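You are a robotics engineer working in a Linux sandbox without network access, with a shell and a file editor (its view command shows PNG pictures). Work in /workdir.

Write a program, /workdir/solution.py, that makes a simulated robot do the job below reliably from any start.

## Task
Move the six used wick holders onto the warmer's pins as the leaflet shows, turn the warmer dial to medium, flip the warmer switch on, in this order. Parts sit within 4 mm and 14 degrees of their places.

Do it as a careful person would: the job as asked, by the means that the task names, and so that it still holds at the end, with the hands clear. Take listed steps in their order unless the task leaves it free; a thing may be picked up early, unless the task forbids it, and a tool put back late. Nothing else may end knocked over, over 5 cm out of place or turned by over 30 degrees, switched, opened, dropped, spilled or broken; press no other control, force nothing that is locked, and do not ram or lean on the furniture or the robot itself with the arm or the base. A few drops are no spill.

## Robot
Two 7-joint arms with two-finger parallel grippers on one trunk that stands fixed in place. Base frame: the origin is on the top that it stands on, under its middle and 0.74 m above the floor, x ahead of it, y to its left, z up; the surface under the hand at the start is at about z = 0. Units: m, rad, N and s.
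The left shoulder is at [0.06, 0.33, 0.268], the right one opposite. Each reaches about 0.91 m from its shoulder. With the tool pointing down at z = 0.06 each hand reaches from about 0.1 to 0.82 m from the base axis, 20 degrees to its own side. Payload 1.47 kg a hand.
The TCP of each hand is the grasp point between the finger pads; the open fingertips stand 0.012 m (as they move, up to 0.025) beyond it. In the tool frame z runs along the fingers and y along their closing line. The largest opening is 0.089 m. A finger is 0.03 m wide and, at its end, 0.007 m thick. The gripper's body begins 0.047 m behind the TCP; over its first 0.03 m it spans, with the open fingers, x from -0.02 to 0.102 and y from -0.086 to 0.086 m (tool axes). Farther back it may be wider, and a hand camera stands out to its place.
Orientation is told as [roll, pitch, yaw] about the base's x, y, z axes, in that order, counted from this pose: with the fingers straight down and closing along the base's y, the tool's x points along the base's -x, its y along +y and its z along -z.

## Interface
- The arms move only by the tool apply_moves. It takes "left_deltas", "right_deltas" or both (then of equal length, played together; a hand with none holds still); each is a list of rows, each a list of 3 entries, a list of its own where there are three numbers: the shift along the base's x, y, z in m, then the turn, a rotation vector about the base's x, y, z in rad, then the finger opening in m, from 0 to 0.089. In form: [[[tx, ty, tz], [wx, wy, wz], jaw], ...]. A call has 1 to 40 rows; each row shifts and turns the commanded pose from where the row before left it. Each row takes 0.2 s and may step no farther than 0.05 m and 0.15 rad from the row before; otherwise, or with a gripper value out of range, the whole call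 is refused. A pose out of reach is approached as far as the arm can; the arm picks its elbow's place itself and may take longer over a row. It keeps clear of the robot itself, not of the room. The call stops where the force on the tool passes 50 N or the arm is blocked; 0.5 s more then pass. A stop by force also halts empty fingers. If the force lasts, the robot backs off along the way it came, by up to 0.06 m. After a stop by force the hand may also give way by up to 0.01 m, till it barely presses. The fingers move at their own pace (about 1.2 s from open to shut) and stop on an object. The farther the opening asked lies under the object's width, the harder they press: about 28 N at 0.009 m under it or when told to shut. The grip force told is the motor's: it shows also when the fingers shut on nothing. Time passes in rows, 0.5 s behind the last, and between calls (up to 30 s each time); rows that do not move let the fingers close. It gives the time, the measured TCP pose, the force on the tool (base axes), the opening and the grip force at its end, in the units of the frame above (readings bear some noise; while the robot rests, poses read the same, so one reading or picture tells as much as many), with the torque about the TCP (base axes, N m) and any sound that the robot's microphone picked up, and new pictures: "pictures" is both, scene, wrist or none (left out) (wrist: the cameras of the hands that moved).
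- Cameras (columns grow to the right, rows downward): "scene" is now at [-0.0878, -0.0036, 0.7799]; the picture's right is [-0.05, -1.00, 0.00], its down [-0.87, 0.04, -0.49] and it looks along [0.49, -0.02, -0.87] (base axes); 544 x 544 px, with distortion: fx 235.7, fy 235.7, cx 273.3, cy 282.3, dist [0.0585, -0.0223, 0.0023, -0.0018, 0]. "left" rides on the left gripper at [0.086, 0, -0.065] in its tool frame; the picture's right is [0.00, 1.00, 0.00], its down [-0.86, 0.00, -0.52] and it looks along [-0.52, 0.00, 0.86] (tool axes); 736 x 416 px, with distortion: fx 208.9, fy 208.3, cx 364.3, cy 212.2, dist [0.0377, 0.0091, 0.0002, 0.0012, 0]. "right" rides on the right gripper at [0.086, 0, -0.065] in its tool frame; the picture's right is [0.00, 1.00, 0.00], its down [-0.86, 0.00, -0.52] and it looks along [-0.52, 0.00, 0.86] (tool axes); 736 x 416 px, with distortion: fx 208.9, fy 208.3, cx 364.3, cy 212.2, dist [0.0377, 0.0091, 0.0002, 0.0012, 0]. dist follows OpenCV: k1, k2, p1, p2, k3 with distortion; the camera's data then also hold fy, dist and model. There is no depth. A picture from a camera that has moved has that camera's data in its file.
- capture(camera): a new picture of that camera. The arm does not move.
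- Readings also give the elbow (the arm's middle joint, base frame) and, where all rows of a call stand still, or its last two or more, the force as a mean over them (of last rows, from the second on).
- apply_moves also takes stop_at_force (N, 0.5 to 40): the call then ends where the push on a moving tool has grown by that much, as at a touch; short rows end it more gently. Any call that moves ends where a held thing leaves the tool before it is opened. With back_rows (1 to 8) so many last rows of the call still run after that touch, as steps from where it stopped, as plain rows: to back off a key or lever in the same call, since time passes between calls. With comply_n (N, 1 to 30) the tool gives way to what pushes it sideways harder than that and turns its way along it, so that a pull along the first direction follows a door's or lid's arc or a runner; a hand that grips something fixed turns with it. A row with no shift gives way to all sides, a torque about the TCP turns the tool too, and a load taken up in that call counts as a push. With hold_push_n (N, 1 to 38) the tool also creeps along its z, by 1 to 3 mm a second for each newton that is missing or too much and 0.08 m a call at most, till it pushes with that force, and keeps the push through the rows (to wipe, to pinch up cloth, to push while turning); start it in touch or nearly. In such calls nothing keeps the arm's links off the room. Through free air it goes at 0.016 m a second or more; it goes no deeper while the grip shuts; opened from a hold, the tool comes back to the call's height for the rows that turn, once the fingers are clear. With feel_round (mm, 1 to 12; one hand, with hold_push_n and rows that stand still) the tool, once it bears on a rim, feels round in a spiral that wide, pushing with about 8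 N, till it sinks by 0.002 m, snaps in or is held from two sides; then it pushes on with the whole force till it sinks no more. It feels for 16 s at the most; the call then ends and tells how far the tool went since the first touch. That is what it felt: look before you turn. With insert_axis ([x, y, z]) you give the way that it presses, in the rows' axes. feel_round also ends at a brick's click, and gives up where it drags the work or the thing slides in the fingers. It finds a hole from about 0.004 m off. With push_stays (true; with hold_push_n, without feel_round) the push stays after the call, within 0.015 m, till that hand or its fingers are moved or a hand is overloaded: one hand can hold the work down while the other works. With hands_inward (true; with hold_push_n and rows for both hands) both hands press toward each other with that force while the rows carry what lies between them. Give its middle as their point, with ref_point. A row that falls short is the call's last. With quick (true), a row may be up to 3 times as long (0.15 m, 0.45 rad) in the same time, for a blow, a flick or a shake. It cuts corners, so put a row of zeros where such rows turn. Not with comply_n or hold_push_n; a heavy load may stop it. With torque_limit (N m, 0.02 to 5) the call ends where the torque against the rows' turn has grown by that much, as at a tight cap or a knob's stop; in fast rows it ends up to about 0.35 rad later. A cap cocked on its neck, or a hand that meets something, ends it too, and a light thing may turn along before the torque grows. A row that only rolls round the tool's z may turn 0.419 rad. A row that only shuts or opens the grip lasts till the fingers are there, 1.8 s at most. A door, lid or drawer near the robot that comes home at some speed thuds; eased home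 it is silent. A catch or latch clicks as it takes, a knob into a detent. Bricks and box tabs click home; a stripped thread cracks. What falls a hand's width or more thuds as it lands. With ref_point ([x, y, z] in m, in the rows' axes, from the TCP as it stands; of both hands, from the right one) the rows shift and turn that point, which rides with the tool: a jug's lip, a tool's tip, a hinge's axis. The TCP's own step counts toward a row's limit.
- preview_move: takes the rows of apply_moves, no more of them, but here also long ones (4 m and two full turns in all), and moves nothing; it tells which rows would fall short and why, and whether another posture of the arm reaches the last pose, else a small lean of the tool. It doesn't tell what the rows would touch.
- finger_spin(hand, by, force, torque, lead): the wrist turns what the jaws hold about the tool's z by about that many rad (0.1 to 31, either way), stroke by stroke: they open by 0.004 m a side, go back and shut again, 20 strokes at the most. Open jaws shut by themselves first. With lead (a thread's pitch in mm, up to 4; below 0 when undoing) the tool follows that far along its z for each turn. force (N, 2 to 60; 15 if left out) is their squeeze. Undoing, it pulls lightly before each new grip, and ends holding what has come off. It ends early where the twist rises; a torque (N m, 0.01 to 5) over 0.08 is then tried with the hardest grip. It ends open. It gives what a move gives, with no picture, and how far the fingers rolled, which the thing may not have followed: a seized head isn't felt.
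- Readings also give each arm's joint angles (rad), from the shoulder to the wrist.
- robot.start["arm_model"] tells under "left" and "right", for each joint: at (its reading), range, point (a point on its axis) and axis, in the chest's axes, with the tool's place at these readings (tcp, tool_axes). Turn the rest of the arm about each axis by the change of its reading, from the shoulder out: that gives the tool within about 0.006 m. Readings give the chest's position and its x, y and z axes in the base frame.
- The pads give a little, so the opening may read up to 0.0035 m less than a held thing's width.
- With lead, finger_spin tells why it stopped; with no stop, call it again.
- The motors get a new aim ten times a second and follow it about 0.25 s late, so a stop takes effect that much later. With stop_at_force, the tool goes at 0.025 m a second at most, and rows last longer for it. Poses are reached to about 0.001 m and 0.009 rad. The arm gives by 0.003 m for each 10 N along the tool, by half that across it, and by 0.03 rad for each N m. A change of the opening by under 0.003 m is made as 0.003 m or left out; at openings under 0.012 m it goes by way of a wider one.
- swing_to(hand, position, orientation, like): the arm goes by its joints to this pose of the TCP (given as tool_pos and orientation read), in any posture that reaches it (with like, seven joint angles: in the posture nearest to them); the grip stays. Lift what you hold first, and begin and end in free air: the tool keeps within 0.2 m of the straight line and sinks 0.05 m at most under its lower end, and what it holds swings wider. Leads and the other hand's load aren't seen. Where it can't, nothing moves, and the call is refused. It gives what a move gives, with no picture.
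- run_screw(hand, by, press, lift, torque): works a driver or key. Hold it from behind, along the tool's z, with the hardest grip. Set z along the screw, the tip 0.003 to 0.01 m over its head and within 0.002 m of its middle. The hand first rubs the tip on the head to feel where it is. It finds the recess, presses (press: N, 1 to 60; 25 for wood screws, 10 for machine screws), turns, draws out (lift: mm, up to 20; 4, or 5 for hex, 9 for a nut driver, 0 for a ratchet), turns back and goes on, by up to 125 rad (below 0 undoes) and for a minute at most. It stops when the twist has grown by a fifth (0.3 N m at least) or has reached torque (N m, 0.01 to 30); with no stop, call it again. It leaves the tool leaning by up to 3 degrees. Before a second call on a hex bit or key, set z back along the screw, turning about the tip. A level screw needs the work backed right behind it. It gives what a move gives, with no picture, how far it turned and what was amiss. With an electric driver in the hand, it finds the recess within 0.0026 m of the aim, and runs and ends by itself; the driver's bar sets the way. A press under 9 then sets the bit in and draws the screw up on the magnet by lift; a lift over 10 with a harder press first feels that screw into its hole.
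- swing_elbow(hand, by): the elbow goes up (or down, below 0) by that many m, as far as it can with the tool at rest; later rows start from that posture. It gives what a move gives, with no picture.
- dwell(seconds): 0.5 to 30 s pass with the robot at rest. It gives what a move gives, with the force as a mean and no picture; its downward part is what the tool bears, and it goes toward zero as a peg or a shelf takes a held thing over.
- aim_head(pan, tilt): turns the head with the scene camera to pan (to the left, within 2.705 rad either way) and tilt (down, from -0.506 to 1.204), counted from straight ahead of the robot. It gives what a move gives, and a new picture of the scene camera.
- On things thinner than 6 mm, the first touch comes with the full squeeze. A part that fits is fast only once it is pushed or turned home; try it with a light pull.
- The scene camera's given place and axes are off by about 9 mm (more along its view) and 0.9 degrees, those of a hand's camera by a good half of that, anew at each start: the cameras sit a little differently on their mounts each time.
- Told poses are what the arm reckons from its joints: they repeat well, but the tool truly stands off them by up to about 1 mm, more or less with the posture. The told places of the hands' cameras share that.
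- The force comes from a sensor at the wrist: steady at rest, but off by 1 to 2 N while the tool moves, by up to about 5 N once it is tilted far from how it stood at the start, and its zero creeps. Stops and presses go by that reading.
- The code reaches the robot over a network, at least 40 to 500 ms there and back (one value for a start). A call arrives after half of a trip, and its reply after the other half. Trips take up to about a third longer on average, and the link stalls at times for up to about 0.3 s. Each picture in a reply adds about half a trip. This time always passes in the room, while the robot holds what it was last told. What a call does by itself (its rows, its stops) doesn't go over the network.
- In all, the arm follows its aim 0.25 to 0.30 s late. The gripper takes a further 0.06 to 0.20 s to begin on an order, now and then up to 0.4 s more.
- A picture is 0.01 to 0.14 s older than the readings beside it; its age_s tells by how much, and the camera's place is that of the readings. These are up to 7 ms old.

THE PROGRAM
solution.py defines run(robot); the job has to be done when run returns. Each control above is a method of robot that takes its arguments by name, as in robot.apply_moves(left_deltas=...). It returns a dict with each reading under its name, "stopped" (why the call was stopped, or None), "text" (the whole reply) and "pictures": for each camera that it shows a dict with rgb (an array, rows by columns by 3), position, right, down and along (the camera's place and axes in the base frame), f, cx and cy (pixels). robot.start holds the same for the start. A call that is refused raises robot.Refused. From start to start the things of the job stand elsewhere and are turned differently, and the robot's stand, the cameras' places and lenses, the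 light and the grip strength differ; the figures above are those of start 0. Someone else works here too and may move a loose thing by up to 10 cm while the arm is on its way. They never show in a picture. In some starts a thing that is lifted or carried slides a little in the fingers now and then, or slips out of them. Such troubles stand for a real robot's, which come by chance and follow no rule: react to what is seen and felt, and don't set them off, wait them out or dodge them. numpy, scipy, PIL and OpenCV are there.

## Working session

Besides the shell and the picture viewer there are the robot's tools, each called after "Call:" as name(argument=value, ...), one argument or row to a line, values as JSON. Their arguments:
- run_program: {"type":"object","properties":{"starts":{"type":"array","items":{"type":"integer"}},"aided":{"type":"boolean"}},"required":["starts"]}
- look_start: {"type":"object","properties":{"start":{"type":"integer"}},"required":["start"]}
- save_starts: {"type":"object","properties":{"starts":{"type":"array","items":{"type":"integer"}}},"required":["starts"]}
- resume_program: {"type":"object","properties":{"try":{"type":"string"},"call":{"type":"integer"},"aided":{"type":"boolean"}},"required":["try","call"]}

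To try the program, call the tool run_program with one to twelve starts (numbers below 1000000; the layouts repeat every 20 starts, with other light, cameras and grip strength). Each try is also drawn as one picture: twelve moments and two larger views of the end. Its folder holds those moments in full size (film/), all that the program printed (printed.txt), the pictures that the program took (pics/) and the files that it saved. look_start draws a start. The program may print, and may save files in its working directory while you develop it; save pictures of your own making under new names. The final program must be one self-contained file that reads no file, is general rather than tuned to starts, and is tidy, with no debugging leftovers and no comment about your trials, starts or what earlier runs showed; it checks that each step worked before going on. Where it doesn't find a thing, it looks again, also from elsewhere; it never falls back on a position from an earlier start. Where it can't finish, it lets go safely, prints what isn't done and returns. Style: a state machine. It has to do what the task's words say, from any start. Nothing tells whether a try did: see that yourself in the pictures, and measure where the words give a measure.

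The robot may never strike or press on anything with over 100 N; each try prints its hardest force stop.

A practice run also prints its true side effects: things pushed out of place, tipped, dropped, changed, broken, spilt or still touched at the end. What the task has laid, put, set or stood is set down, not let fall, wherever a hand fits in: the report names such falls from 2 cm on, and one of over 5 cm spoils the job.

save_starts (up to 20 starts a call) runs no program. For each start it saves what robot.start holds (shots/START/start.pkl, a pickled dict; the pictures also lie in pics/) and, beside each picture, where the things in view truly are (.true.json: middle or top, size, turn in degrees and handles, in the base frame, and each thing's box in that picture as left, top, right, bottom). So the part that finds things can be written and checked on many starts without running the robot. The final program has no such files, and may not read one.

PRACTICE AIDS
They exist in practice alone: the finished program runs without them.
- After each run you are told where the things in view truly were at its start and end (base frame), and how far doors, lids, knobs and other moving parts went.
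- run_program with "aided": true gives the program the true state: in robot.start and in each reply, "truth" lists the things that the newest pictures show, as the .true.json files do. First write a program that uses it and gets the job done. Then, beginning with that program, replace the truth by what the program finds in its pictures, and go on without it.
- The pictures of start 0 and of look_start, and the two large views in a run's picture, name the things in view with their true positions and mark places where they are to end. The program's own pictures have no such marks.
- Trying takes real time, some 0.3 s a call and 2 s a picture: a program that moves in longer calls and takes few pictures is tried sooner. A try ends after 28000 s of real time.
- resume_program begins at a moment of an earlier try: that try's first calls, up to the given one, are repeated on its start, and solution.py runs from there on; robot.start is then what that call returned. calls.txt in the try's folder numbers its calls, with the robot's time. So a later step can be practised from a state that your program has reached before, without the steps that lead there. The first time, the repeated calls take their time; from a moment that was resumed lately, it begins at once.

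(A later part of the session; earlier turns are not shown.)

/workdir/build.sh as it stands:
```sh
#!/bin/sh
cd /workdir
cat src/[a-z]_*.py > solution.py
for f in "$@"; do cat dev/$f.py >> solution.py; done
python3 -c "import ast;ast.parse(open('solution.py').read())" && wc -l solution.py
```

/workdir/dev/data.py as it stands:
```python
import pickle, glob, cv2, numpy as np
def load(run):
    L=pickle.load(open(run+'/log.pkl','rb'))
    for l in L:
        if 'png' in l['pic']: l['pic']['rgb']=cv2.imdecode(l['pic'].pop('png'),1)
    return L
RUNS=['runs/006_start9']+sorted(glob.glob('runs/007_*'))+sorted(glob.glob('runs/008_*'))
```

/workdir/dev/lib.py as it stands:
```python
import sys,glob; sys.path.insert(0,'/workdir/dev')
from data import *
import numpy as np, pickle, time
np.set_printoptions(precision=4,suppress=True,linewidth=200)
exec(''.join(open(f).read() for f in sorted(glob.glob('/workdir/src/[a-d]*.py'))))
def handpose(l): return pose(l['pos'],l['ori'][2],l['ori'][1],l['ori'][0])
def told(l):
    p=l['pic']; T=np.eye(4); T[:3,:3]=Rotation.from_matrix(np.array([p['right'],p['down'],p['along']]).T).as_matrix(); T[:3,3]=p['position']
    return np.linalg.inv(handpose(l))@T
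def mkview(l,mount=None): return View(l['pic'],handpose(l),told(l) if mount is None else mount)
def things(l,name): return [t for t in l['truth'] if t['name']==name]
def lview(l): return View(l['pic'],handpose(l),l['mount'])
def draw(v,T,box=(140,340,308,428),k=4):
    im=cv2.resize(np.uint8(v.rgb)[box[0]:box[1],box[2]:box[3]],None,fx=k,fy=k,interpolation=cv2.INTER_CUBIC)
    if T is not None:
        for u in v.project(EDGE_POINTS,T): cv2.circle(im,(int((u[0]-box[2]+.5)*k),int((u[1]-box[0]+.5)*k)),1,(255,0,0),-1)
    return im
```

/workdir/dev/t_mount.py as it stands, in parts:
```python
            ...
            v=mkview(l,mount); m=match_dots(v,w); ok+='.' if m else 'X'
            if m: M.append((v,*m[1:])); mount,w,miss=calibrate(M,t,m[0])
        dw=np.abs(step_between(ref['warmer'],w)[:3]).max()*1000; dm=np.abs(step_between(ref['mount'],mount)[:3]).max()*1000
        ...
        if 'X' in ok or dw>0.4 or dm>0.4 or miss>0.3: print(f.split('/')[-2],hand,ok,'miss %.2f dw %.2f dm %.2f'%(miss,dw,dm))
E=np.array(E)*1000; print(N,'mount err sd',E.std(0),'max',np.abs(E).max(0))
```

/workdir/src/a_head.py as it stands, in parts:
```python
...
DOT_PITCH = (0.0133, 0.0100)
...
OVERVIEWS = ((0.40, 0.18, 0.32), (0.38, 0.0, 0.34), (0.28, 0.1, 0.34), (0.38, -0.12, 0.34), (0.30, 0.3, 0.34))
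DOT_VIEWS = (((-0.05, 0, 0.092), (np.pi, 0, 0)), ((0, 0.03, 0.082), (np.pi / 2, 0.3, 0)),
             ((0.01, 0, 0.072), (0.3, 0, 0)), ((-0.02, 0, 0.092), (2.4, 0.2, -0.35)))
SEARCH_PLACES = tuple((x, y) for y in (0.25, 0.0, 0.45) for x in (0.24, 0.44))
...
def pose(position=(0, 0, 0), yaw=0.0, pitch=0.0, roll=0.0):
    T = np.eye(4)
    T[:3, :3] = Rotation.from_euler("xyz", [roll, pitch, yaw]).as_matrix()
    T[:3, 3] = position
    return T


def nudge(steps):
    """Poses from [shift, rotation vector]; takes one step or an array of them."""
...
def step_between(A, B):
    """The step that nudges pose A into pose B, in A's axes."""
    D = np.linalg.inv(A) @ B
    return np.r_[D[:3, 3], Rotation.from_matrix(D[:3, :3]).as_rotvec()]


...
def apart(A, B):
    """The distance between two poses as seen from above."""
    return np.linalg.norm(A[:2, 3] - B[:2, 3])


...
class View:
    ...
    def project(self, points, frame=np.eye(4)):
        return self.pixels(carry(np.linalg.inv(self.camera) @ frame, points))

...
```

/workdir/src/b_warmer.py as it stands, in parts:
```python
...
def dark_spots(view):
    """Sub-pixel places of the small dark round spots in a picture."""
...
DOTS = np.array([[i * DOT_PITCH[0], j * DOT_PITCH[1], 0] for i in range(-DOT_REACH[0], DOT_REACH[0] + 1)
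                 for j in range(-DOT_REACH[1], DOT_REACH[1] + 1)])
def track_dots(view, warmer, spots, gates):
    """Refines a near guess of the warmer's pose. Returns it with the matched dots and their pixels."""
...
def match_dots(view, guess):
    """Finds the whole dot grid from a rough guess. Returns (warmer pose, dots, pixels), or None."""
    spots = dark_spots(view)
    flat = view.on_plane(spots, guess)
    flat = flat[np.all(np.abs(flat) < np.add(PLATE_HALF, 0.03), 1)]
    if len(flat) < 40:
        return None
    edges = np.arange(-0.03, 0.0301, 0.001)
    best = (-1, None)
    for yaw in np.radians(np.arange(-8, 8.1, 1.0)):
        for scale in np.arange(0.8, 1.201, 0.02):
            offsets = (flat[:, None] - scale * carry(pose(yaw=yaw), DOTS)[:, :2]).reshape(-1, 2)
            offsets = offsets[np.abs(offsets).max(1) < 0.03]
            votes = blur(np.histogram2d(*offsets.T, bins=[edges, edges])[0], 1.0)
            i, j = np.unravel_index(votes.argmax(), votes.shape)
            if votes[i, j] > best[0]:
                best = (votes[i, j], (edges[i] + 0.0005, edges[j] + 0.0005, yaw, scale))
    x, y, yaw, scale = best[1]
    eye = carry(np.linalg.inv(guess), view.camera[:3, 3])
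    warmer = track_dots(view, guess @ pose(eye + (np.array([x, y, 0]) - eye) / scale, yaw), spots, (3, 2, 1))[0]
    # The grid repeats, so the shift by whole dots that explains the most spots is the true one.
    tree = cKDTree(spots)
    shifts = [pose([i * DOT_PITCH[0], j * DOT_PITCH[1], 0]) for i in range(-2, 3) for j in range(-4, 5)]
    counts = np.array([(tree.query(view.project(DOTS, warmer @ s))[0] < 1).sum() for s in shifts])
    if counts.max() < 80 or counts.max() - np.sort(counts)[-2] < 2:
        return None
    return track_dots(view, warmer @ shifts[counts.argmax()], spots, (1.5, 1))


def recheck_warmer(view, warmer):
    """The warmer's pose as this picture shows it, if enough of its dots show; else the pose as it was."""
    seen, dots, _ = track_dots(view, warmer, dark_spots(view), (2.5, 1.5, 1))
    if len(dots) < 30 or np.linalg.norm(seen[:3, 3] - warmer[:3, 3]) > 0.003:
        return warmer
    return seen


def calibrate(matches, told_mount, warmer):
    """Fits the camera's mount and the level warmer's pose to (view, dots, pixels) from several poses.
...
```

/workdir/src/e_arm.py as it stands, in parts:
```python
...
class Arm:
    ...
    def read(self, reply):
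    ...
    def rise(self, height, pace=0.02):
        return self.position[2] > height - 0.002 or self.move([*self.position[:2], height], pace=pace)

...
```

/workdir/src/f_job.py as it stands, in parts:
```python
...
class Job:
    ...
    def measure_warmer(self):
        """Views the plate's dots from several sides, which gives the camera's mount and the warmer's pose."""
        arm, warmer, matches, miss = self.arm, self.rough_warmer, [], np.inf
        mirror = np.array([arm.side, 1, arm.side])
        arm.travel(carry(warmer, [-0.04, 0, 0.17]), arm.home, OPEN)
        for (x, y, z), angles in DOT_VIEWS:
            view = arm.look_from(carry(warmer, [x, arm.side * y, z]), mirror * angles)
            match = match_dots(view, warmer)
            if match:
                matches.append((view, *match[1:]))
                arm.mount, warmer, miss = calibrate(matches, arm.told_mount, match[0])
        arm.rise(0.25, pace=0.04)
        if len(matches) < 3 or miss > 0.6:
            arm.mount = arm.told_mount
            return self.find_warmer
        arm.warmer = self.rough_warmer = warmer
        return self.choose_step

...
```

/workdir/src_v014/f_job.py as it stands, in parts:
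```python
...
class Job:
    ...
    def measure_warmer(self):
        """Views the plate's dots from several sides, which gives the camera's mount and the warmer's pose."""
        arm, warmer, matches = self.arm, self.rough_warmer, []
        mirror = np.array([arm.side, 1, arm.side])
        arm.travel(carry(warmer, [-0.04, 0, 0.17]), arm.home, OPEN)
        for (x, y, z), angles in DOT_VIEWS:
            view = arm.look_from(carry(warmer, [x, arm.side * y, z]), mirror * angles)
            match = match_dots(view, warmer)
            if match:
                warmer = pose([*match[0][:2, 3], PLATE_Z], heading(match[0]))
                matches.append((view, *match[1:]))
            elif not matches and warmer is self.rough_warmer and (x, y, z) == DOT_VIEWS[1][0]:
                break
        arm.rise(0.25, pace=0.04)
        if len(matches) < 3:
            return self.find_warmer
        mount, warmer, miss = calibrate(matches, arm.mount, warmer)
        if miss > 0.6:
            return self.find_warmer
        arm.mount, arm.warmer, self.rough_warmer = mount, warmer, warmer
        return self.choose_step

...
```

```bash
cd /workdir && cat > /tmp/t.py <<'E'
exec(open('/workdir/dev/lib.py').read())
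for r,hand in(('021_start421','right'),('021_start414','right'),('014_start207','right'),('021_start412','left')):
    L=pickle.load(open(f'/workdir/runs/{r}/log.pkl','rb')); ref=[l for l in L if l['hand']==hand][-1]
    for l in [l for l in L if l['tag']=='measure_warmer' and l['hand']==hand][:4]:
        l['pic']['rgb']=cv2.imdecode(l['pic']['png'],1); v=mkview(l,ref['mount']); sp=dark_spots(v); tree=cKDTree(sp)
        w=track_dots(v,ref['warmer'],sp,(2,1))[0]
        print(r,[int((tree.query(v.project(DOTS,w@pose([i*DOT_PITCH[0],j*DOT_PITCH[1],0])))[0]<1).sum()) for i,j in((0,0),(0,1),(0,-1),(0,2),(0,-2),(1,0),(-1,0))])
E
python3 /tmp/t.py
```

```text
021_start421 [164, 159, 158, 155, 151, 139, 143]
021_start421 [161, 155, 161, 149, 155, 137, 137]
021_start421 [154, 148, 150, 143, 147, 137, 132]
021_start421 [159, 153, 158, 147, 153, 139, 136]
021_start414 [169, 162, 162, 156, 156, 144, 144]
021_start414 [162, 156, 162, 150, 156, 138, 138]
021_start414 [156, 150, 152, 145, 149, 136, 134]
021_start414 [163, 157, 160, 151, 153, 138, 139]
014_start207 [118, 113, 115, 108, 115, 102, 106]
014_start207 [120, 113, 120, 107, 120, 107, 105]
014_start207 [121, 115, 118, 110, 117, 110, 107]
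014_start207 [119, 113, 116, 107, 116, 106, 105]
021_start412 [169, 162, 162, 156, 156, 144, 144]
021_start412 [165, 158, 159, 152, 153, 140, 140]
021_start412 [159, 152, 154, 145, 150, 135, 138]
021_start412 [164, 157, 158, 152, 153, 139, 139]
```

```bash
cd /workdir && python3 - <<'E'
p='src/b_warmer.py'; s=open(p).read()
a=s.index('    # The grid repeats'); b=s.index('def recheck_warmer')
s=s[:a]+'''    # The grid repeats: the shift by whole dots that explains the most spots is the true one, and the guess settles a tie.
    tree = cKDTree(spots)
    shifted = [warmer @ pose([i * DOT_PITCH[0], j * DOT_PITCH[1], 0]) for i in range(-2, 3) for j in range(-4, 5)]
    counts = [(tree.query(view.project(DOTS, T))[0] < 1).sum() for T in shifted]
    if max(counts) < 60:
        return None
    likely = [T for T, count in zip(shifted, counts) if count >= max(counts) - 1]
    return track_dots(view, min(likely, key=lambda T: apart(T, guess)), spots, (1.5, 1))


'''+s[b:]
s=s.replace('np.arange(0.8, 1.201, 0.02)','np.arange(0.84, 1.161, 0.02)')
open(p,'w').write(s)
p='src/a_head.py'; s=open(p).read()
s=s.replace('''DOT_VIEWS = (((-0.05, 0, 0.092), (np.pi, 0, 0)), ((0, 0.03, 0.082), (np.pi / 2, 0.3, 0)),
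             ((0.01, 0, 0.072), (0.3, 0, 0)), ((-0.02, 0, 0.092), (2.4, 0.2, -0.35)))''','''DOT_VIEWS = (((-0.05, 0, 0.092), (np.pi, 0, 0)), ((0.01, 0, 0.072), (0.3, 0, 0)),
             ((0, 0.03, 0.082), (np.pi / 2, 0.3, 0)), ((-0.02, 0, 0.092), (2.4, 0.2, -0.35)))''')
open(p,'w').write(s)
p='src/f_job.py'; s=open(p).read()
s=s.replace('arm, warmer, matches, miss = self.arm, self.rough_warmer, [], np.inf','arm, warmer, matches = self.arm, self.rough_warmer, []')
s=s.replace('''            if match:
                matches.append((view, *match[1:]))
                arm.mount, warmer, miss = calibrate(matches, arm.told_mount, match[0])
''','''            if match is None:
                continue
            seen, dots, pixels = match
            mount, fitted, miss = calibrate(matches + [(view, dots, pixels)], arm.told_mount, seen)
            if miss < 0.5:
                matches.append((view, dots, pixels))
                arm.mount, warmer = mount, fitted
''').replace('if len(matches) < 3 or miss > 0.6:','if len(matches) < 3:')
open(p,'w').write(s)
p='dev/t_mount.py'; s=open(p).read()
s=s.replace("==hand][:4]\n","==hand][:4]\n        if int(f.split('/')[-2][:3])<=21: ls=[ls[i] for i in (0,2,1,3)]\n")
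s=s.replace("if m: M.append((v,*m[1:])); mount,w,miss=calibrate(M,t,m[0])","""if m:
                r=calibrate(M+[(v,*m[1:])],t,m[0]); W.append(r[2])
                if r[2]<0.5: M.append((v,*m[1:])); mount,w,miss=r
                else: ok+='X%.1f'%r[2]""").replace("E=[];","E=[];W=[];").replace("print(N,","print(N,'worst miss',max(W),")
open(p,'w').write(s)
E
time (python3 dev/t_mount.py 0 0 & python3 dev/t_mount.py 1 0; wait; echo big; python3 dev/t_mount.py 2 1.5 & python3 dev/t_mount.py 3 1.5; wait)
```

```text
24 worst miss 0.1680946012851519 mount err sd [2.6887 2.7589 6.1436 5.7306 5.8203 5.1098] max [ 7.4764  7.1302 11.674  11.8979 12.8052  9.9338]
021_start421 right .... miss 0.13 dw 0.42 dm 0.48
24 worst miss 0.249606995185473 mount err sd [2.7202 3.7724 7.2638 5.2939 4.7472 5.3779] max [ 5.6878  8.158  16.9692 13.1837 10.8024 13.236 ]
big
014_start202 right .... miss 0.13 dw 0.13 dm 0.50
014_start206 left ...X0.8. miss 0.45 dw 8.10 dm 7.13
021_start414 right .... miss 0.13 dw 0.47 dm 0.46
24 worst miss 0.7857738512764937 mount err sd [2.6887 2.7589 6.1436 5.7306 5.8203 5.1098] max [ 7.4764  7.1302 11.674  11.8979 12.8052  9.9338]
014_start209 left .... miss 0.10 dw 0.22 dm 0.61
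021_start421 right .... miss 0.13 dw 0.51 dm 0.52
24 worst miss 0.24879098771251035 mount err sd [2.7202 3.7724 7.2638 5.2939 4.7472 5.3779] max [ 5.6878  8.158  16.9692 13.1837 10.8024 13.236 ]
real	4m49.988s
user	8m59.881s
sys	0m0.916s
```

```bash
cd /workdir && cat > /tmp/t.py <<'E'
exec(open('/workdir/dev/lib.py').read())
L=pickle.load(open('/workdir/runs/014_start206/log.pkl','rb')); hand='left'; ref=[l for l in L if l['hand']==hand][-1]
ls=[l for l in L if l['tag']=='measure_warmer' and l['hand']==hand][:4]; ls=[ls[i] for i in (0,2,1,3)]
for l in ls:
    l['pic']['rgb']=cv2.imdecode(l['pic']['png'],1); v=mkview(l,ref['mount']); sp=dark_spots(v); tree=cKDTree(sp)
    w=track_dots(v,ref['warmer'],sp,(2,1))[0]
    print(len(sp),[int((tree.query(v.project(DOTS,w@pose([i*DOT_PITCH[0],j*DOT_PITCH[1],0])))[0]<1).sum()) for i,j in((0,0),(0,1),(0,-1),(0,2),(0,-2),(1,0),(-1,0))])
rng=np.random.default_rng(5)
for k in range(12):
    e=1.5*np.r_[rng.normal(size=2)*0.004,rng.choice([-1,1])*0.015,rng.normal(size=3)*0.008]; t=ref['mount']@nudge(e)
    w=ref['warmer']@pose([*rng.normal(size=2)*0.006,0],rng.normal()*0.04); mount=t; M=[]; out=''
    for l in ls:
        v=mkview(l,mount); m=match_dots(v,w)
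        if m is None: out+=' X'; continue
        err=np.median(np.linalg.norm(mkview(l,ref['mount']).project(m[1],ref['warmer'])-m[2],axis=1))
        M.append((v,*m[1:])); mount,w,miss=calibrate(M,t,m[0]); out+=' | n%d err %.1f miss %.2f'%(len(m[1]),err,miss)
    print((e*1000).round(0),out)
E
python3 /tmp/t.py
```

```text
632 [169, 162, 162, 156, 156, 144, 144]
737 [162, 156, 156, 149, 151, 137, 141]
756 [167, 161, 161, 155, 155, 142, 142]
667 [164, 158, 158, 152, 152, 139, 139]
[ -5.  -8. -22.   5.  14.   1.]  | n169 err 0.1 miss 0.07 | n162 err 0.1 miss 0.07 | n167 err 0.1 miss 0.07 | n164 err 0.2 miss 0.09
[ 10.   2.  22. -15. -11.  19.]  | n169 err 0.1 miss 0.08 | n162 err 0.1 miss 0.08 | n167 err 0.1 miss 0.09 | n164 err 0.2 miss 0.09
[-7. -4. 22. -9.  7. -1.]  | n169 err 0.1 miss 0.06 | n162 err 0.1 miss 0.07 | n167 err 0.1 miss 0.07 | n164 err 0.2 miss 0.09
[-10.  -2. -22. -12.  -2. -15.]  | n169 err 0.1 miss 0.07 | n162 err 0.1 miss 0.08 | n167 err 0.1 miss 0.08 | n164 err 0.2 miss 0.09
[ -6.  -2. -22. -16.   3. -13.]  | n169 err 0.1 miss 0.08 | n162 err 0.1 miss 0.08 | n167 err 0.1 miss 0.08 | n164 err 0.2 miss 0.09
[  2.  -7.  22.   0.   1. -24.]  | n169 err 0.1 miss 0.07 | n162 err 0.1 miss 0.07 | n167 err 0.1 miss 0.08 | n164 err 0.2 miss 0.09
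[ -7.   4.  22.  -4. -10.  17.]  | n169 err 0.1 miss 0.06 | n162 err 0.1 miss 0.07 | n167 err 0.1 miss 0.08 | n164 err 0.2 miss 0.09
[ 5.  5. 22. -7. -1. 16.]  | n169 err 0.1 miss 0.06 | n162 err 0.1 miss 0.07 | n167 err 0.1 miss 0.08 | n164 err 0.2 miss 0.09
[  4.  -2. -22.   3.   1. -10.]  | n169 err 0.1 miss 0.06 | n162 err 0.1 miss 0.07 | n167 err 0.1 miss 0.07 | n164 err 0.2 miss 0.09
[ -8.   6. -22.  -4. -12. -14.]  | n169 err 0.1 miss 0.07 | n162 err 0.1 miss 0.07 | n167 err 0.1 miss 0.07 | n164 err 0.2 miss 0.09
[  4.  -7. -22.  -0.  -5.  -1.]  | n169 err 0.1 miss 0.06 | n162 err 0.1 miss 0.07 | n167 err 0.1 miss 0.07 | n164 err 0.2 miss 0.09
[-11.  -1. -22.  -4.   3.  -6.]  | n169 err 0.1 miss 0.05 | n162 err 0.1 miss 0.07 | n167 err 0.1 miss 0.07 | n164 err 0.2 miss 0.09
```

```bash
cd /workdir && python3 - <<'E'
s=open('/tmp/t.py').read()
s=s.replace("rng=np.random.default_rng(5)\nfor k in range(12):","rng=np.random.default_rng(2)\nfor k in range(7):").replace("    for l in ls:\n        v=mkview(l,mount)","    if k<6: continue\n    print(step_between(ref['warmer'],w))\n    for l in ls:\n        v=mkview(l,mount)")
open('/tmp/t.py','w').write(s)
E
python3 /tmp/t.py | tail -2
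```

```text
[ 0.0016 -0.0017  0.      0.      0.     -0.0308]
[ -9.   1. -22.   1.  12.  28.]  | n169 err 0.1 miss 0.08 | n156 err 13.7 miss 0.08 | n167 err 0.1 miss 0.79 | n164 err 0.2 miss 1.73
```

```bash
cd /workdir && python3 - <<'E'
p='src/b_warmer.py'; s=open(p).read()
s=s.replace('for i in range(-2, 3) for j in range(-4, 5)]','for i in range(-4, 5) for j in range(-7, 8)]')
open(p,'w').write(s)
p='src/f_job.py'; s=open(p).read()
s=s.replace('arm, warmer, matches = self.arm, self.rough_warmer, []','arm, warmer, matches, miss = self.arm, self.rough_warmer, [], np.inf')
a=s.index('            if match is None:\n                continue'); b=s.index('        arm.rise(0.25, pace=0.04)')
s=s[:a]+'''            if match:
                matches.append((view, *match[1:]))
                arm.mount, warmer, miss = calibrate(matches, arm.told_mount, match[0])
'''+s[b:]
s=s.replace('if len(matches) < 3:','if len(matches) < 3 or miss > 0.45:')
open(p,'w').write(s)
E
python3 /tmp/t.py | tail -1; (python3 dev/t_mount.py 4 1.5 & python3 dev/t_mount.py 5 1.5; wait) | cut -c1-100
```

```text
[ -9.   1. -22.   1.  12.  28.]  | n169 err 0.1 miss 0.08 | n162 err 0.1 miss 0.08 | n167 err 0.1 miss 0.08 | n164 err 0.2 miss 0.09
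24 worst miss 0.16940796765664087 mount err sd [2.6887 2.7589 6.1436 5.7306 5.8203 5.1098] max [ 7.4
014_start201 right .... miss 0.14 dw 0.20 dm 0.52
021_start421 right .... miss 0.14 dw 0.54 dm 0.55
24 worst miss 0.24795475085035887 mount err sd [2.7202 3.7724 7.2638 5.2939 4.7472 5.3779] max [ 5.6
```

```bash
cd /workdir && cat > dev/margins.py <<'E'
import glob,re,sys,numpy as np
from collections import defaultdict
S=defaultdict(list)
for pat in sys.argv[1:]:
  for f in sorted(glob.glob(f'/workdir/runs/{pat}_*/trace.txt')):
    run=f.split('/')[-2]; blocks=[]
    for l in open(f):
        if not l.startswith(' '): blocks.append((l.split()[0],[]))
        elif l.startswith('  fit'): blocks[-1][1].append(float(l.split()[-1]))
    for st,sc in blocks:
        if st=='approach' and len(sc)==5:
            S['approach above'].append((sc[0],run)); S['approach close'].append((sc[2],run)); S['upright margin'].append((round(sc[3]-sc[4],2),run))
        elif st=='survey': S['survey third'].append((sorted(sc)[-3],run)); S['survey -false'].append((-sorted(sc)[-4],run))
        elif st in('carry_over','line_up') and sc: S[st].append((max(sc),run))
        elif st in('pinch','release','inspect'):
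            for x in sc: S[st].append((x,run))
for k,v in S.items():
    v.sort(); print('%-16s n=%d median %.2f  lowest'%(k,len(v),v[len(v)//2][0]),' '.join('%.2f(%s)'%(a,b.split('start')[1]) for a,b in v[:5]))
E
python3 dev/margins.py 014 015 020 021
```

```text
survey third     n=106 median 0.77  lowest 0.33(302) 0.35(304) 0.35(305) 0.36(300) 0.36(300)
survey -false    n=106 median -0.41  lowest -0.54(415) -0.54(423) -0.53(302) -0.53(303) -0.53(414)
pinch            n=206 median 0.94  lowest 0.74(208) 0.74(417) 0.75(202) 0.75(203) 0.75(208)
carry_over       n=180 median 0.91  lowest 0.79(203) 0.80(203) 0.81(203) 0.81(420) 0.82(415)
line_up          n=180 median 0.93  lowest 0.81(206) 0.81(415) 0.82(206) 0.84(203) 0.84(203)
release          n=180 median 0.99  lowest 0.89(304) 0.90(304) 0.90(415) 0.91(203) 0.92(420)
inspect          n=156 median 1.04  lowest 0.90(413) 0.92(201) 0.92(203) 0.92(417) 0.92(420)
approach above   n=132 median 0.91  lowest 0.71(304) 0.71(304) 0.72(302) 0.72(305) 0.73(302)
approach close   n=132 median 0.92  lowest 0.66(305) 0.67(305) 0.69(421) 0.72(415) 0.73(300)
upright margin   n=132 median 0.26  lowest -0.29(300) -0.29(305) -0.27(303) -0.25(303) -0.24(300)
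```

```bash
cd /workdir && python3 dev/margins.py 021 | grep -E "survey|approach|upright"; sed -n '/^class Job/,$p' src/f_job.py | sed -n '/def worth_trying/,/def measure_grip/p'
```

```text
survey third     n=24 median 0.80  lowest 0.71(414) 0.72(412) 0.72(417) 0.74(415) 0.76(418)
survey -false    n=24 median -0.48  lowest -0.54(415) -0.54(423) -0.53(414) -0.52(417) -0.51(412)
approach above   n=72 median 0.91  lowest 0.77(415) 0.77(417) 0.78(412) 0.79(413) 0.79(421)
approach close   n=72 median 0.91  lowest 0.69(421) 0.72(415) 0.76(421) 0.77(412) 0.77(417)
upright margin   n=72 median 0.26  lowest 0.14(420) 0.14(420) 0.16(421) 0.17(423) 0.18(412)
    def worth_trying(self, holder):
        """False for a holder that sits on its pin, and where two attempts have already come to nothing."""
        on_pin = any(done and apart(holder, self.seat(pin)) < 0.006 for pin, done in enumerate(self.seated))
        return not on_pin and sum(apart(holder, other) < 0.01 for other in self.dead_ends) < 2

    def survey(self):
        """Looks for holders on the jars at this arm's side; the one nearest to the warmer is taken first."""
        arm, middle = self.arm, self.arm.warmer[1, 3]
        views = [arm.look_from([x, middle + arm.side * 0.30, 0.27], arm.home, OPEN) for x in (0.40, 0.25)]
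        found = find_holders(views, [ON_JAR_Z], (0.05, 0.6), sorted(middle + arm.side * np.array([0.14, 0.6])), 5)
        self.loose = sorted(filter(self.worth_trying, found), key=lambda holder: abs(holder[1, 3] - middle))
        return self.approach if self.loose else self.search

    def search(self):
        """Looks for a stray holder on the jars, the warmer and the table, first of all where one got away."""
        arm = self.arm
        places = [pose([x, arm.warmer[1, 3] + arm.side * y, 0]) for x, y in SEARCH_PLACES]
        for place in places if self.lost_at is None else [self.lost_at] + places:
            x, y = place[:2, 3]
            views = [arm.look_from([x - 0.03, y + aside, 0.23], arm.home, OPEN) for aside in (-0.03, 0.03)]
            found = find_holders(views, STRAY_LEVELS, (x - 0.13, x + 0.1), (y - 0.15, y + 0.15), 3 + sum(self.seated))
            self.loose = sorted(filter(self.worth_trying, found), key=lambda holder: apart(holder, place))[:1]
            if self.loose:
                return self.approach
        raise GiveUp(f"could not find a holder for pin {self.pin + 1}")

    # ---- picking it up

    def approach(self):
        """Comes down over the next holder in two stages and measures it at each."""
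        arm = self.arm
        self.attempt(f"pick up a holder for pin {self.pin + 1}", 10)
        self.holder = self.loose.pop(0)
        position, angles = arm.pose_to_put(PINCH, levelled(self.holder))
        above = arm.look_from([*position[:2], LOOK_Z], angles, STRADDLE)
        holder, score = fit_holder([above], self.holder, WIDE_DOUBT)
        if score < SURE:
            return self.look_again
        position, angles = arm.pose_to_put(PINCH, levelled(holder))
        if not arm.move(position + [0, 0, 0.04], angles, pace=0.005, touch=4):
            return self.look_again
        close = arm.look()
        self.holder, _ = fit_holder([above, close], holder, 2 * np.array(SLIGHT_DOUBT))
        if fit_holder([close], self.holder, SLIGHT_DOUBT)[1] < SURE:
            return self.look_again
        if not is_upright([close], self.holder):
            print("A holder lies upside down at", self.holder[:3, 3].round(2))
            return self.look_again
        return self.pinch

    def look_again(self):
        self.dead_ends.append(self.holder)
        self.loose = []
        return self.survey

    def pinch(self):
        """Straddles the holder's waist, shuts the fingers on it and lifts it straight off its wick."""
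        arm = self.arm
        if not arm.move(*arm.pose_to_put(PINCH, levelled(self.holder)), pace=0.003, touch=4):
            arm.shift([0, 0, 0.001])
        view = arm.look()
        holder, score = fit_holder([view], self.holder, SLIGHT_DOUBT)
        x, y, z = carry(np.linalg.inv(view.hand), holder[:3, 3])
        if score < SURE or np.hypot(x, y) > 0.005 or z < 0.0025 - FINGERTIP:
            return self.look_again
        self.grip = pose([x, 0, z], np.pi)
        arm.set_jaw(SQUEEZE)
        if self.holding():
            arm.rise(CARRY_Z, pace=0.012)
        return self.carry_over if self.holding() else self.recover

    def holding(self):
        return self.arm.jaw == SQUEEZE and 0.011 < self.arm.gap < 0.024

    def recover(self):
        """A holder has slipped out or does not sit on its pin: gets clear and looks for it."""
        self.lost_at, self.loose = self.arm.hand, []
        self.arm.set_jaw(STRADDLE)
        return self.search

    # ---- putting it on its pin

    def measure_grip(self):
```

```bash
cd /workdir && ls && ./build.sh && wc -l solution.py && cat solution.py | sed -n 1,330p
```

```text
build.sh
dev
pics
runs
shots
solution.py
src
src_v014
start0
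887 solution.py
887 solution.py
"""Puts the six wick holders on the warmer's pins, turns the dial to MED and switches the warmer on.

Each hand first calibrates its camera on the dot grid of the warmer's plate. A holder is found by
its outline, pinched at its waist, measured again between the fingers and lowered over its pin
with a force stop. The job runs as a state machine (class Job); each state checks its own result.
Poses are 4 x 4 matrices in the base frame; units are m, rad and N.
"""
from collections import Counter
from functools import cached_property

import cv2
import numpy as np
from scipy.optimize import least_squares
from scipy.spatial import cKDTree
from scipy.spatial.transform import Rotation

# The warmer, in its own frame: origin in the middle of the plate's top, controls toward -x.
PLATE_Z = 0.078
PLATE_HALF = (0.0665, 0.130)
DOT_PITCH = (0.0133, 0.0100)
DOT_REACH = (3, 12)
PINS_Y = (0.105, 0.063, 0.021, -0.021, -0.063, -0.105)
PIN_HEIGHT = 0.022
PANEL_Z = -0.022
DIAL = np.array([-0.108, 0.0, -0.006])
DIAL_RADIUS = 0.016
DIAL_MED = np.radians(-140)
SWITCH = np.array([-0.108, -0.085, -0.018])
LAMP = np.array([-0.106, -0.127, -0.020])

# A holder, in its own frame: origin in the middle hole on the top face, keyhole slots toward +x.
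HOLDER_HALF = 0.0526
HOLDER_HEIGHT = 0.008
HOLE_RADIUS = 0.0029
HOLES_X = (-0.018, 0.0, 0.018)
STEP_RADII = (0.0317, 0.0371, 0.0428, 0.0479)
STEP_DROP = 0.0018
ON_JAR_Z = 0.092
STRAY_LEVELS = (0.088, PLATE_Z + PANEL_Z + HOLDER_HEIGHT, HOLDER_HEIGHT)

# The gripper.
SHOULDER = (0.06, 0.33)
FINGERTIP, FINGER_HALF = 0.025, 0.015
OPEN, STRADDLE, SQUEEZE = 0.089, 0.028, 0.006
PINCH = np.array([[-1, 0, 0, 0], [0, -1, 0, 0], [0, 0, 1, -0.0125], [0, 0, 0, 1.0]])
CARRY_Z, LOOK_Z = 0.155, 0.195

# Looking. Places are for the left hand; the right hand's are mirrored.
OVERVIEWS = ((0.40, 0.18, 0.32), (0.38, 0.0, 0.34), (0.28, 0.1, 0.34), (0.38, -0.12, 0.34), (0.30, 0.3, 0.34))
DOT_VIEWS = (((-0.05, 0, 0.092), (np.pi, 0, 0)), ((0.01, 0, 0.072), (0.3, 0, 0)),
             ((0, 0.03, 0.082), (np.pi / 2, 0.3, 0)), ((-0.02, 0, 0.092), (2.4, 0.2, -0.35)))
SEARCH_PLACES = tuple((x, y) for y in (0.25, 0.0, 0.45) for x in (0.24, 0.44))

# Fitting a holder: the scores that count as seen, and how far off a guess may be as [shift, rotation vector].
SURE, SURE_FROM_AFAR = 0.55, 0.6
WIDE_DOUBT = (0.003, 0.003, 0.004, 0.1, 0.1, 0.05)
SLIGHT_DOUBT = (0.001, 0.001, 0.001, 0.015, 0.015, 0.015)

# Where one attempt after the other aims, around the pin.
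AIM_OFFSETS = 0.0015 * np.array([[0, 0], [0, 0], [1, 0], [-1, 0], [0, 1], [0, -1], [2, 0], [-2, 0]])


# ---------------------------------------------------------------- geometry

def pose(position=(0, 0, 0), yaw=0.0, pitch=0.0, roll=0.0):
    T = np.eye(4)
    T[:3, :3] = Rotation.from_euler("xyz", [roll, pitch, yaw]).as_matrix()
    T[:3, 3] = position
    return T


def nudge(steps):
    """Poses from [shift, rotation vector]; takes one step or an array of them."""
    steps = np.asarray(steps, float)
    T = np.zeros(steps.shape[:-1] + (4, 4))
    T[..., :3, :3] = Rotation.from_rotvec(steps[..., 3:]).as_matrix()
    T[..., :3, 3] = steps[..., :3]
    T[..., 3, 3] = 1
    return T


def step_between(A, B):
    """The step that nudges pose A into pose B, in A's axes."""
    D = np.linalg.inv(A) @ B
    return np.r_[D[:3, 3], Rotation.from_matrix(D[:3, :3]).as_rotvec()]


def carry(T, points):
    return np.asarray(points) @ np.swapaxes(T[..., :3, :3], -1, -2) + (T[:3, 3] if T.ndim == 2 else T[:, None, :3, 3])


def heading(T):
    return float(np.arctan2(T[1, 0], T[0, 0]))


def levelled(T):
    return pose(T[:3, 3], heading(T))


def apart(A, B):
    """The distance between two poses as seen from above."""
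    return np.linalg.norm(A[:2, 3] - B[:2, 3])


def wrap(angle, period=2 * np.pi):
    return (angle + period / 2) % period - period / 2


def blur(image, sigma):
    return cv2.GaussianBlur(image, (0, 0), sigma)


def sample(image, uv):
    """The image at the pixel places uv (rows by columns by 2); zero outside."""
    uv = uv.astype(np.float32)
    return cv2.remap(image, uv[..., 0], uv[..., 1], cv2.INTER_LINEAR)


def edge_field(rgb):
    """Directions of edges and lines as (cos, sin) of their doubled angle, scaled by how clearly each stands out."""
    def slopes(image):
        return cv2.Scharr(image, -1, 1, 0) / 32, cv2.Scharr(image, -1, 0, 1) / 32

    gu, gv = slopes(blur(np.sqrt(rgb + 4), 0.6))
    (guu, guv), (_, gvv) = slopes(gu), slopes(gv)
    gu, gv = np.dstack([gu, 0.8 * guu, 0.8 * guv]), np.dstack([gv, 0.8 * guv, 0.8 * gvv])
    uu, vv, uv = (gu * gu).sum(2), (gv * gv).sum(2), (gu * gv).sum(2)
    strength = np.sqrt(uu + vv) + 1e-6
    clearness = strength / (strength + blur(strength, 3.0) + 0.1)
    return np.dstack([vv - uu, -2 * uv]) * (2 * clearness / strength ** 2)[..., None]


class View:
    """A hand camera's picture, with the hand's pose and the camera's mount in that hand."""

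    def __init__(self, picture, hand, mount):
        self.hand, self.mount = hand, mount
        self.rgb = np.asarray(picture["rgb"], np.float32)
        self.focal = np.array([picture["f"], picture.get("fy", picture["f"])])
        self.centre = np.array([picture["cx"], picture["cy"]])
        self.dist = np.asarray(picture.get("dist", np.zeros(5)), float)

    @property
    def camera(self):
        return self.hand @ self.mount

    @cached_property
    def edges(self):
        return edge_field(self.rgb)

    @cached_property
    def clear(self):
        """1 for the part of the picture ahead of the fingertips, which the gripper never hides."""
        mask = np.zeros(self.rgb.shape[:2], np.float32)
        mask[:int(self.project([[-0.008, 0, -FINGERTIP]], self.hand)[0, 1])] = 1
        return mask

    def pixels(self, points):
        """Pixel places of points given in the camera's frame."""
        depth = np.maximum(points[..., 2], 1e-3)
        x, y = np.clip(points[..., 0] / depth, -3, 3), np.clip(points[..., 1] / depth, -3, 3)
        k1, k2, p1, p2, k3 = self.dist.tolist()
        r2 = x * x + y * y
        gain = 1 + r2 * (k1 + r2 * (k2 + r2 * k3))
        u = x * gain + 2 * p1 * x * y + p2 * (r2 + 2 * x * x)
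        v = y * gain + 2 * p2 * x * y + p1 * (r2 + 2 * y * y)
        return np.stack([u, v], -1) * self.focal + self.centre

    def project(self, points, frame=np.eye(4)):
        return self.pixels(carry(np.linalg.inv(self.camera) @ frame, points))

    def on_plane(self, uv, frame):
        """Where the pixels' rays meet the plane z = 0 of frame, as x, y in that frame."""
        K = np.array([[self.focal[0], 0, self.centre[0]], [0, self.focal[1], self.centre[1]], [0, 0, 1]])
        flat = cv2.undistortPoints(np.reshape(uv, (-1, 1, 2)).astype(float), K, self.dist)[:, 0]
        T = np.linalg.inv(frame) @ self.camera
        rays = np.c_[flat, np.ones(len(flat))] @ T[:3, :3].T
        return T[:2, 3] + rays[:, :2] * (T[2, 3] / np.maximum(-rays[:, 2:], 1e-3))

    def from_above(self, image, frame, xs, ys):
        """The image laid onto the plane z = 0 of frame; rows follow xs and columns ys."""
        X, Y = np.meshgrid(xs, ys, indexing="ij")
        return sample(image, self.project(np.stack([X, Y, 0 * X], -1), frame))


# ---------------------------------------------------------------- seeing the warmer

def warmer_template(yaw, res):
    """Brightness and greenness of the warmer's top, turned by yaw, and the mask of its outline."""
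    axis = np.arange(-0.2, 0.2 + res / 2, res)
    X, Y = np.meshgrid(axis, axis, indexing="ij")
    x, y = X * np.cos(yaw) + Y * np.sin(yaw), Y * np.cos(yaw) - X * np.sin(yaw)
    body = (np.abs(x + 0.035) < 0.105) & (np.abs(y) < 0.14)
    plate = x > -PLATE_HALF[0]
    label = (np.abs(x - DIAL[0]) < 0.014) & (np.abs(y - 0.095) < 0.042)
    black = (np.hypot(x - DIAL[0], y) < DIAL_RADIUS) | ((np.abs(x - SWITCH[0]) < 0.01) & (np.abs(y - SWITCH[1]) < 0.015))
    brightness = np.select([black, plate], [0.2, 0.55], 1.0)
    return [blur(a.astype(np.float32), 1.0) for a in (brightness, label)], body.astype(np.float32)


def spot_warmer(view):
    """The rough pose of the warmer in an overview, and how well it matches (up to 1)."""
    res = 0.004
    xs, ys = np.arange(-0.05, 0.8, res), np.arange(-0.7, 0.7, res)
    frame = pose([0, 0, PLATE_Z + PANEL_Z / 2])
    top = view.from_above(blur(view.rgb, 1.0), frame, xs, ys)
    brightness = top.mean(2)
    greenness = (top[..., 1] - (top[..., 0] + top[..., 2]) / 2) / (brightness + 20)
    shown = view.from_above(np.ones(view.rgb.shape[:2], np.float32), frame, xs, ys)
    grain = np.random.default_rng(0).normal(size=brightness.shape).astype(np.float32)
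    best = (-1.0, None)
    for yaw in np.radians(np.arange(-30, 31, 5)):
        templates, mask = warmer_template(yaw, res)
        score = sum(weight * cv2.matchTemplate(image, template, cv2.TM_CCOEFF_NORMED, mask=mask)
                    for weight, image, template in zip((0.6, 0.4), (brightness + 3 * grain, greenness + 0.01 * grain), templates))
        score[cv2.matchTemplate(shown, mask, cv2.TM_CCORR) < 0.95 * mask.sum()] = -1
        i, j = np.unravel_index(np.nanargmax(score), score.shape)
        if score[i, j] > best[0]:
            best = (float(score[i, j]), pose([xs[i] + 0.2, ys[j] + 0.2, PLATE_Z], yaw))
    return best[1], best[0]


def dark_spots(view):
    """Sub-pixel places of the small dark round spots in a picture."""
    grey = np.log(view.rgb.mean(2) + 8)
    d = blur(grey, 2.6) - blur(grey, 1.0)
    peaks = (d == cv2.dilate(d, np.ones((5, 5)))) & (d > 0.02)
    v, u = np.nonzero(peaks[2:-2, 2:-2])
    v, u = v + 2, u + 2
    gu, gv = (d[v, u + 1] - d[v, u - 1]) / 2, (d[v + 1, u] - d[v - 1, u]) / 2
    uu, vv = d[v, u + 1] + d[v, u - 1] - 2 * d[v, u], d[v + 1, u] + d[v - 1, u] - 2 * d[v, u]
    uv = (d[v + 1, u + 1] + d[v - 1, u - 1] - d[v + 1, u - 1] - d[v - 1, u + 1]) / 4
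    det = uu * vv - uv ** 2
    is_round = det > 0.14 * (uu + vv) ** 2
    det = np.where(is_round, det, 1)
    return np.c_[u - (vv * gu - uv * gv) / det, v - (uu * gv - uv * gu) / det][is_round]


DOTS = np.array([[i * DOT_PITCH[0], j * DOT_PITCH[1], 0] for i in range(-DOT_REACH[0], DOT_REACH[0] + 1)
                 for j in range(-DOT_REACH[1], DOT_REACH[1] + 1)])


def track_dots(view, warmer, spots, gates):
    """Refines a near guess of the warmer's pose. Returns it with the matched dots and their pixels."""
    tree = cKDTree(spots)
    for gate in gates:
        miss, index = tree.query(view.project(DOTS, warmer))
        dots, pixels = DOTS[miss < gate], spots[index[miss < gate]]
        if len(dots) < 12:
            break
        step = least_squares(lambda s: np.r_[(view.project(dots, warmer @ nudge(s)) - pixels).ravel(), s[:3] * 30, s[3:] * 10],
                             np.zeros(6), loss="soft_l1", f_scale=0.3, x_scale=1e-3).x
        warmer = warmer @ nudge(step)
    return warmer, dots, pixels


def match_dots(view, guess):
    """Finds the whole dot grid from a rough guess. Returns (warmer pose, dots, pixels), or None."""
    spots = dark_spots(view)
    flat = view.on_plane(spots, guess)
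    flat = flat[np.all(np.abs(flat) < np.add(PLATE_HALF, 0.03), 1)]
    if len(flat) < 40:
        return None
    edges = np.arange(-0.03, 0.0301, 0.001)
    best = (-1, None)
    for yaw in np.radians(np.arange(-8, 8.1, 1.0)):
        for scale in np.arange(0.84, 1.161, 0.02):
            offsets = (flat[:, None] - scale * carry(pose(yaw=yaw), DOTS)[:, :2]).reshape(-1, 2)
            offsets = offsets[np.abs(offsets).max(1) < 0.03]
            votes = blur(np.histogram2d(*offsets.T, bins=[edges, edges])[0], 1.0)
            i, j = np.unravel_index(votes.argmax(), votes.shape)
            if votes[i, j] > best[0]:
                best = (votes[i, j], (edges[i] + 0.0005, edges[j] + 0.0005, yaw, scale))
    x, y, yaw, scale = best[1]
    eye = carry(np.linalg.inv(guess), view.camera[:3, 3])
    warmer = track_dots(view, guess @ pose(eye + (np.array([x, y, 0]) - eye) / scale, yaw), spots, (3, 2, 1))[0]
    # The grid repeats: the shift by whole dots that explains the most spots is the true one, and the guess settles a tie.
    tree = cKDTree(spots)
    shifted = [warmer @ pose([i * DOT_PITCH[0], j * DOT_PITCH[1], 0]) for i in range(-4, 5) for j in range(-7, 8)]
    counts = [(tree.query(view.project(DOTS, T))[0] < 1).sum() for T in shifted]
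    if max(counts) < 60:
        return None
    likely = [T for T, count in zip(shifted, counts) if count >= max(counts) - 1]
    return track_dots(view, min(likely, key=lambda T: apart(T, guess)), spots, (1.5, 1))


def recheck_warmer(view, warmer):
    """The warmer's pose as this picture shows it, if enough of its dots show; else the pose as it was."""
    seen, dots, _ = track_dots(view, warmer, dark_spots(view), (2.5, 1.5, 1))
    if len(dots) < 30 or np.linalg.norm(seen[:3, 3] - warmer[:3, 3]) > 0.003:
        return warmer
    return seen


def calibrate(matches, told_mount, warmer):
    """Fits the camera's mount and the level warmer's pose to (view, dots, pixels) from several poses.

    Returns both and the mean miss in pixels."""
    def unpack(q):
        return told_mount @ nudge(q[:6]), pose(q[6:9], q[9])

    def misses(q):
        mount, plate = unpack(q)
        return np.concatenate([(view.pixels(carry(np.linalg.inv(view.hand @ mount) @ plate, dots)) - pixels).ravel()
                               for view, dots, pixels in matches])

    def cost(q):
        return np.r_[misses(q), q[:3] / 0.005, q[3:6] / 0.005, (q[8] - PLATE_Z) / 0.0005]

    q = least_squares(cost, np.r_[np.zeros(6), warmer[:2, 3], PLATE_Z, heading(warmer)], x_scale=1e-3).x
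    return *unpack(q), float(np.abs(misses(q)).mean())


# ---------------------------------------------------------------- seeing a holder

def half_width(x):
    return 0.00635 + 0.00815 * np.minimum(np.abs(x) / 0.0408, 1) ** 2


def level(radius):
    return -STEP_DROP * np.searchsorted(STEP_RADII, radius)


def holder_edges():
    """Points on a holder's edges, the edges' directions, and which end's step face each is (0: none)."""
    rows = []

    def add(x, y, z, dx, dy, end=0):
        rows.append(np.stack(np.broadcast_arrays(x, y, z, dx, dy, 0.0, end), 1))
```

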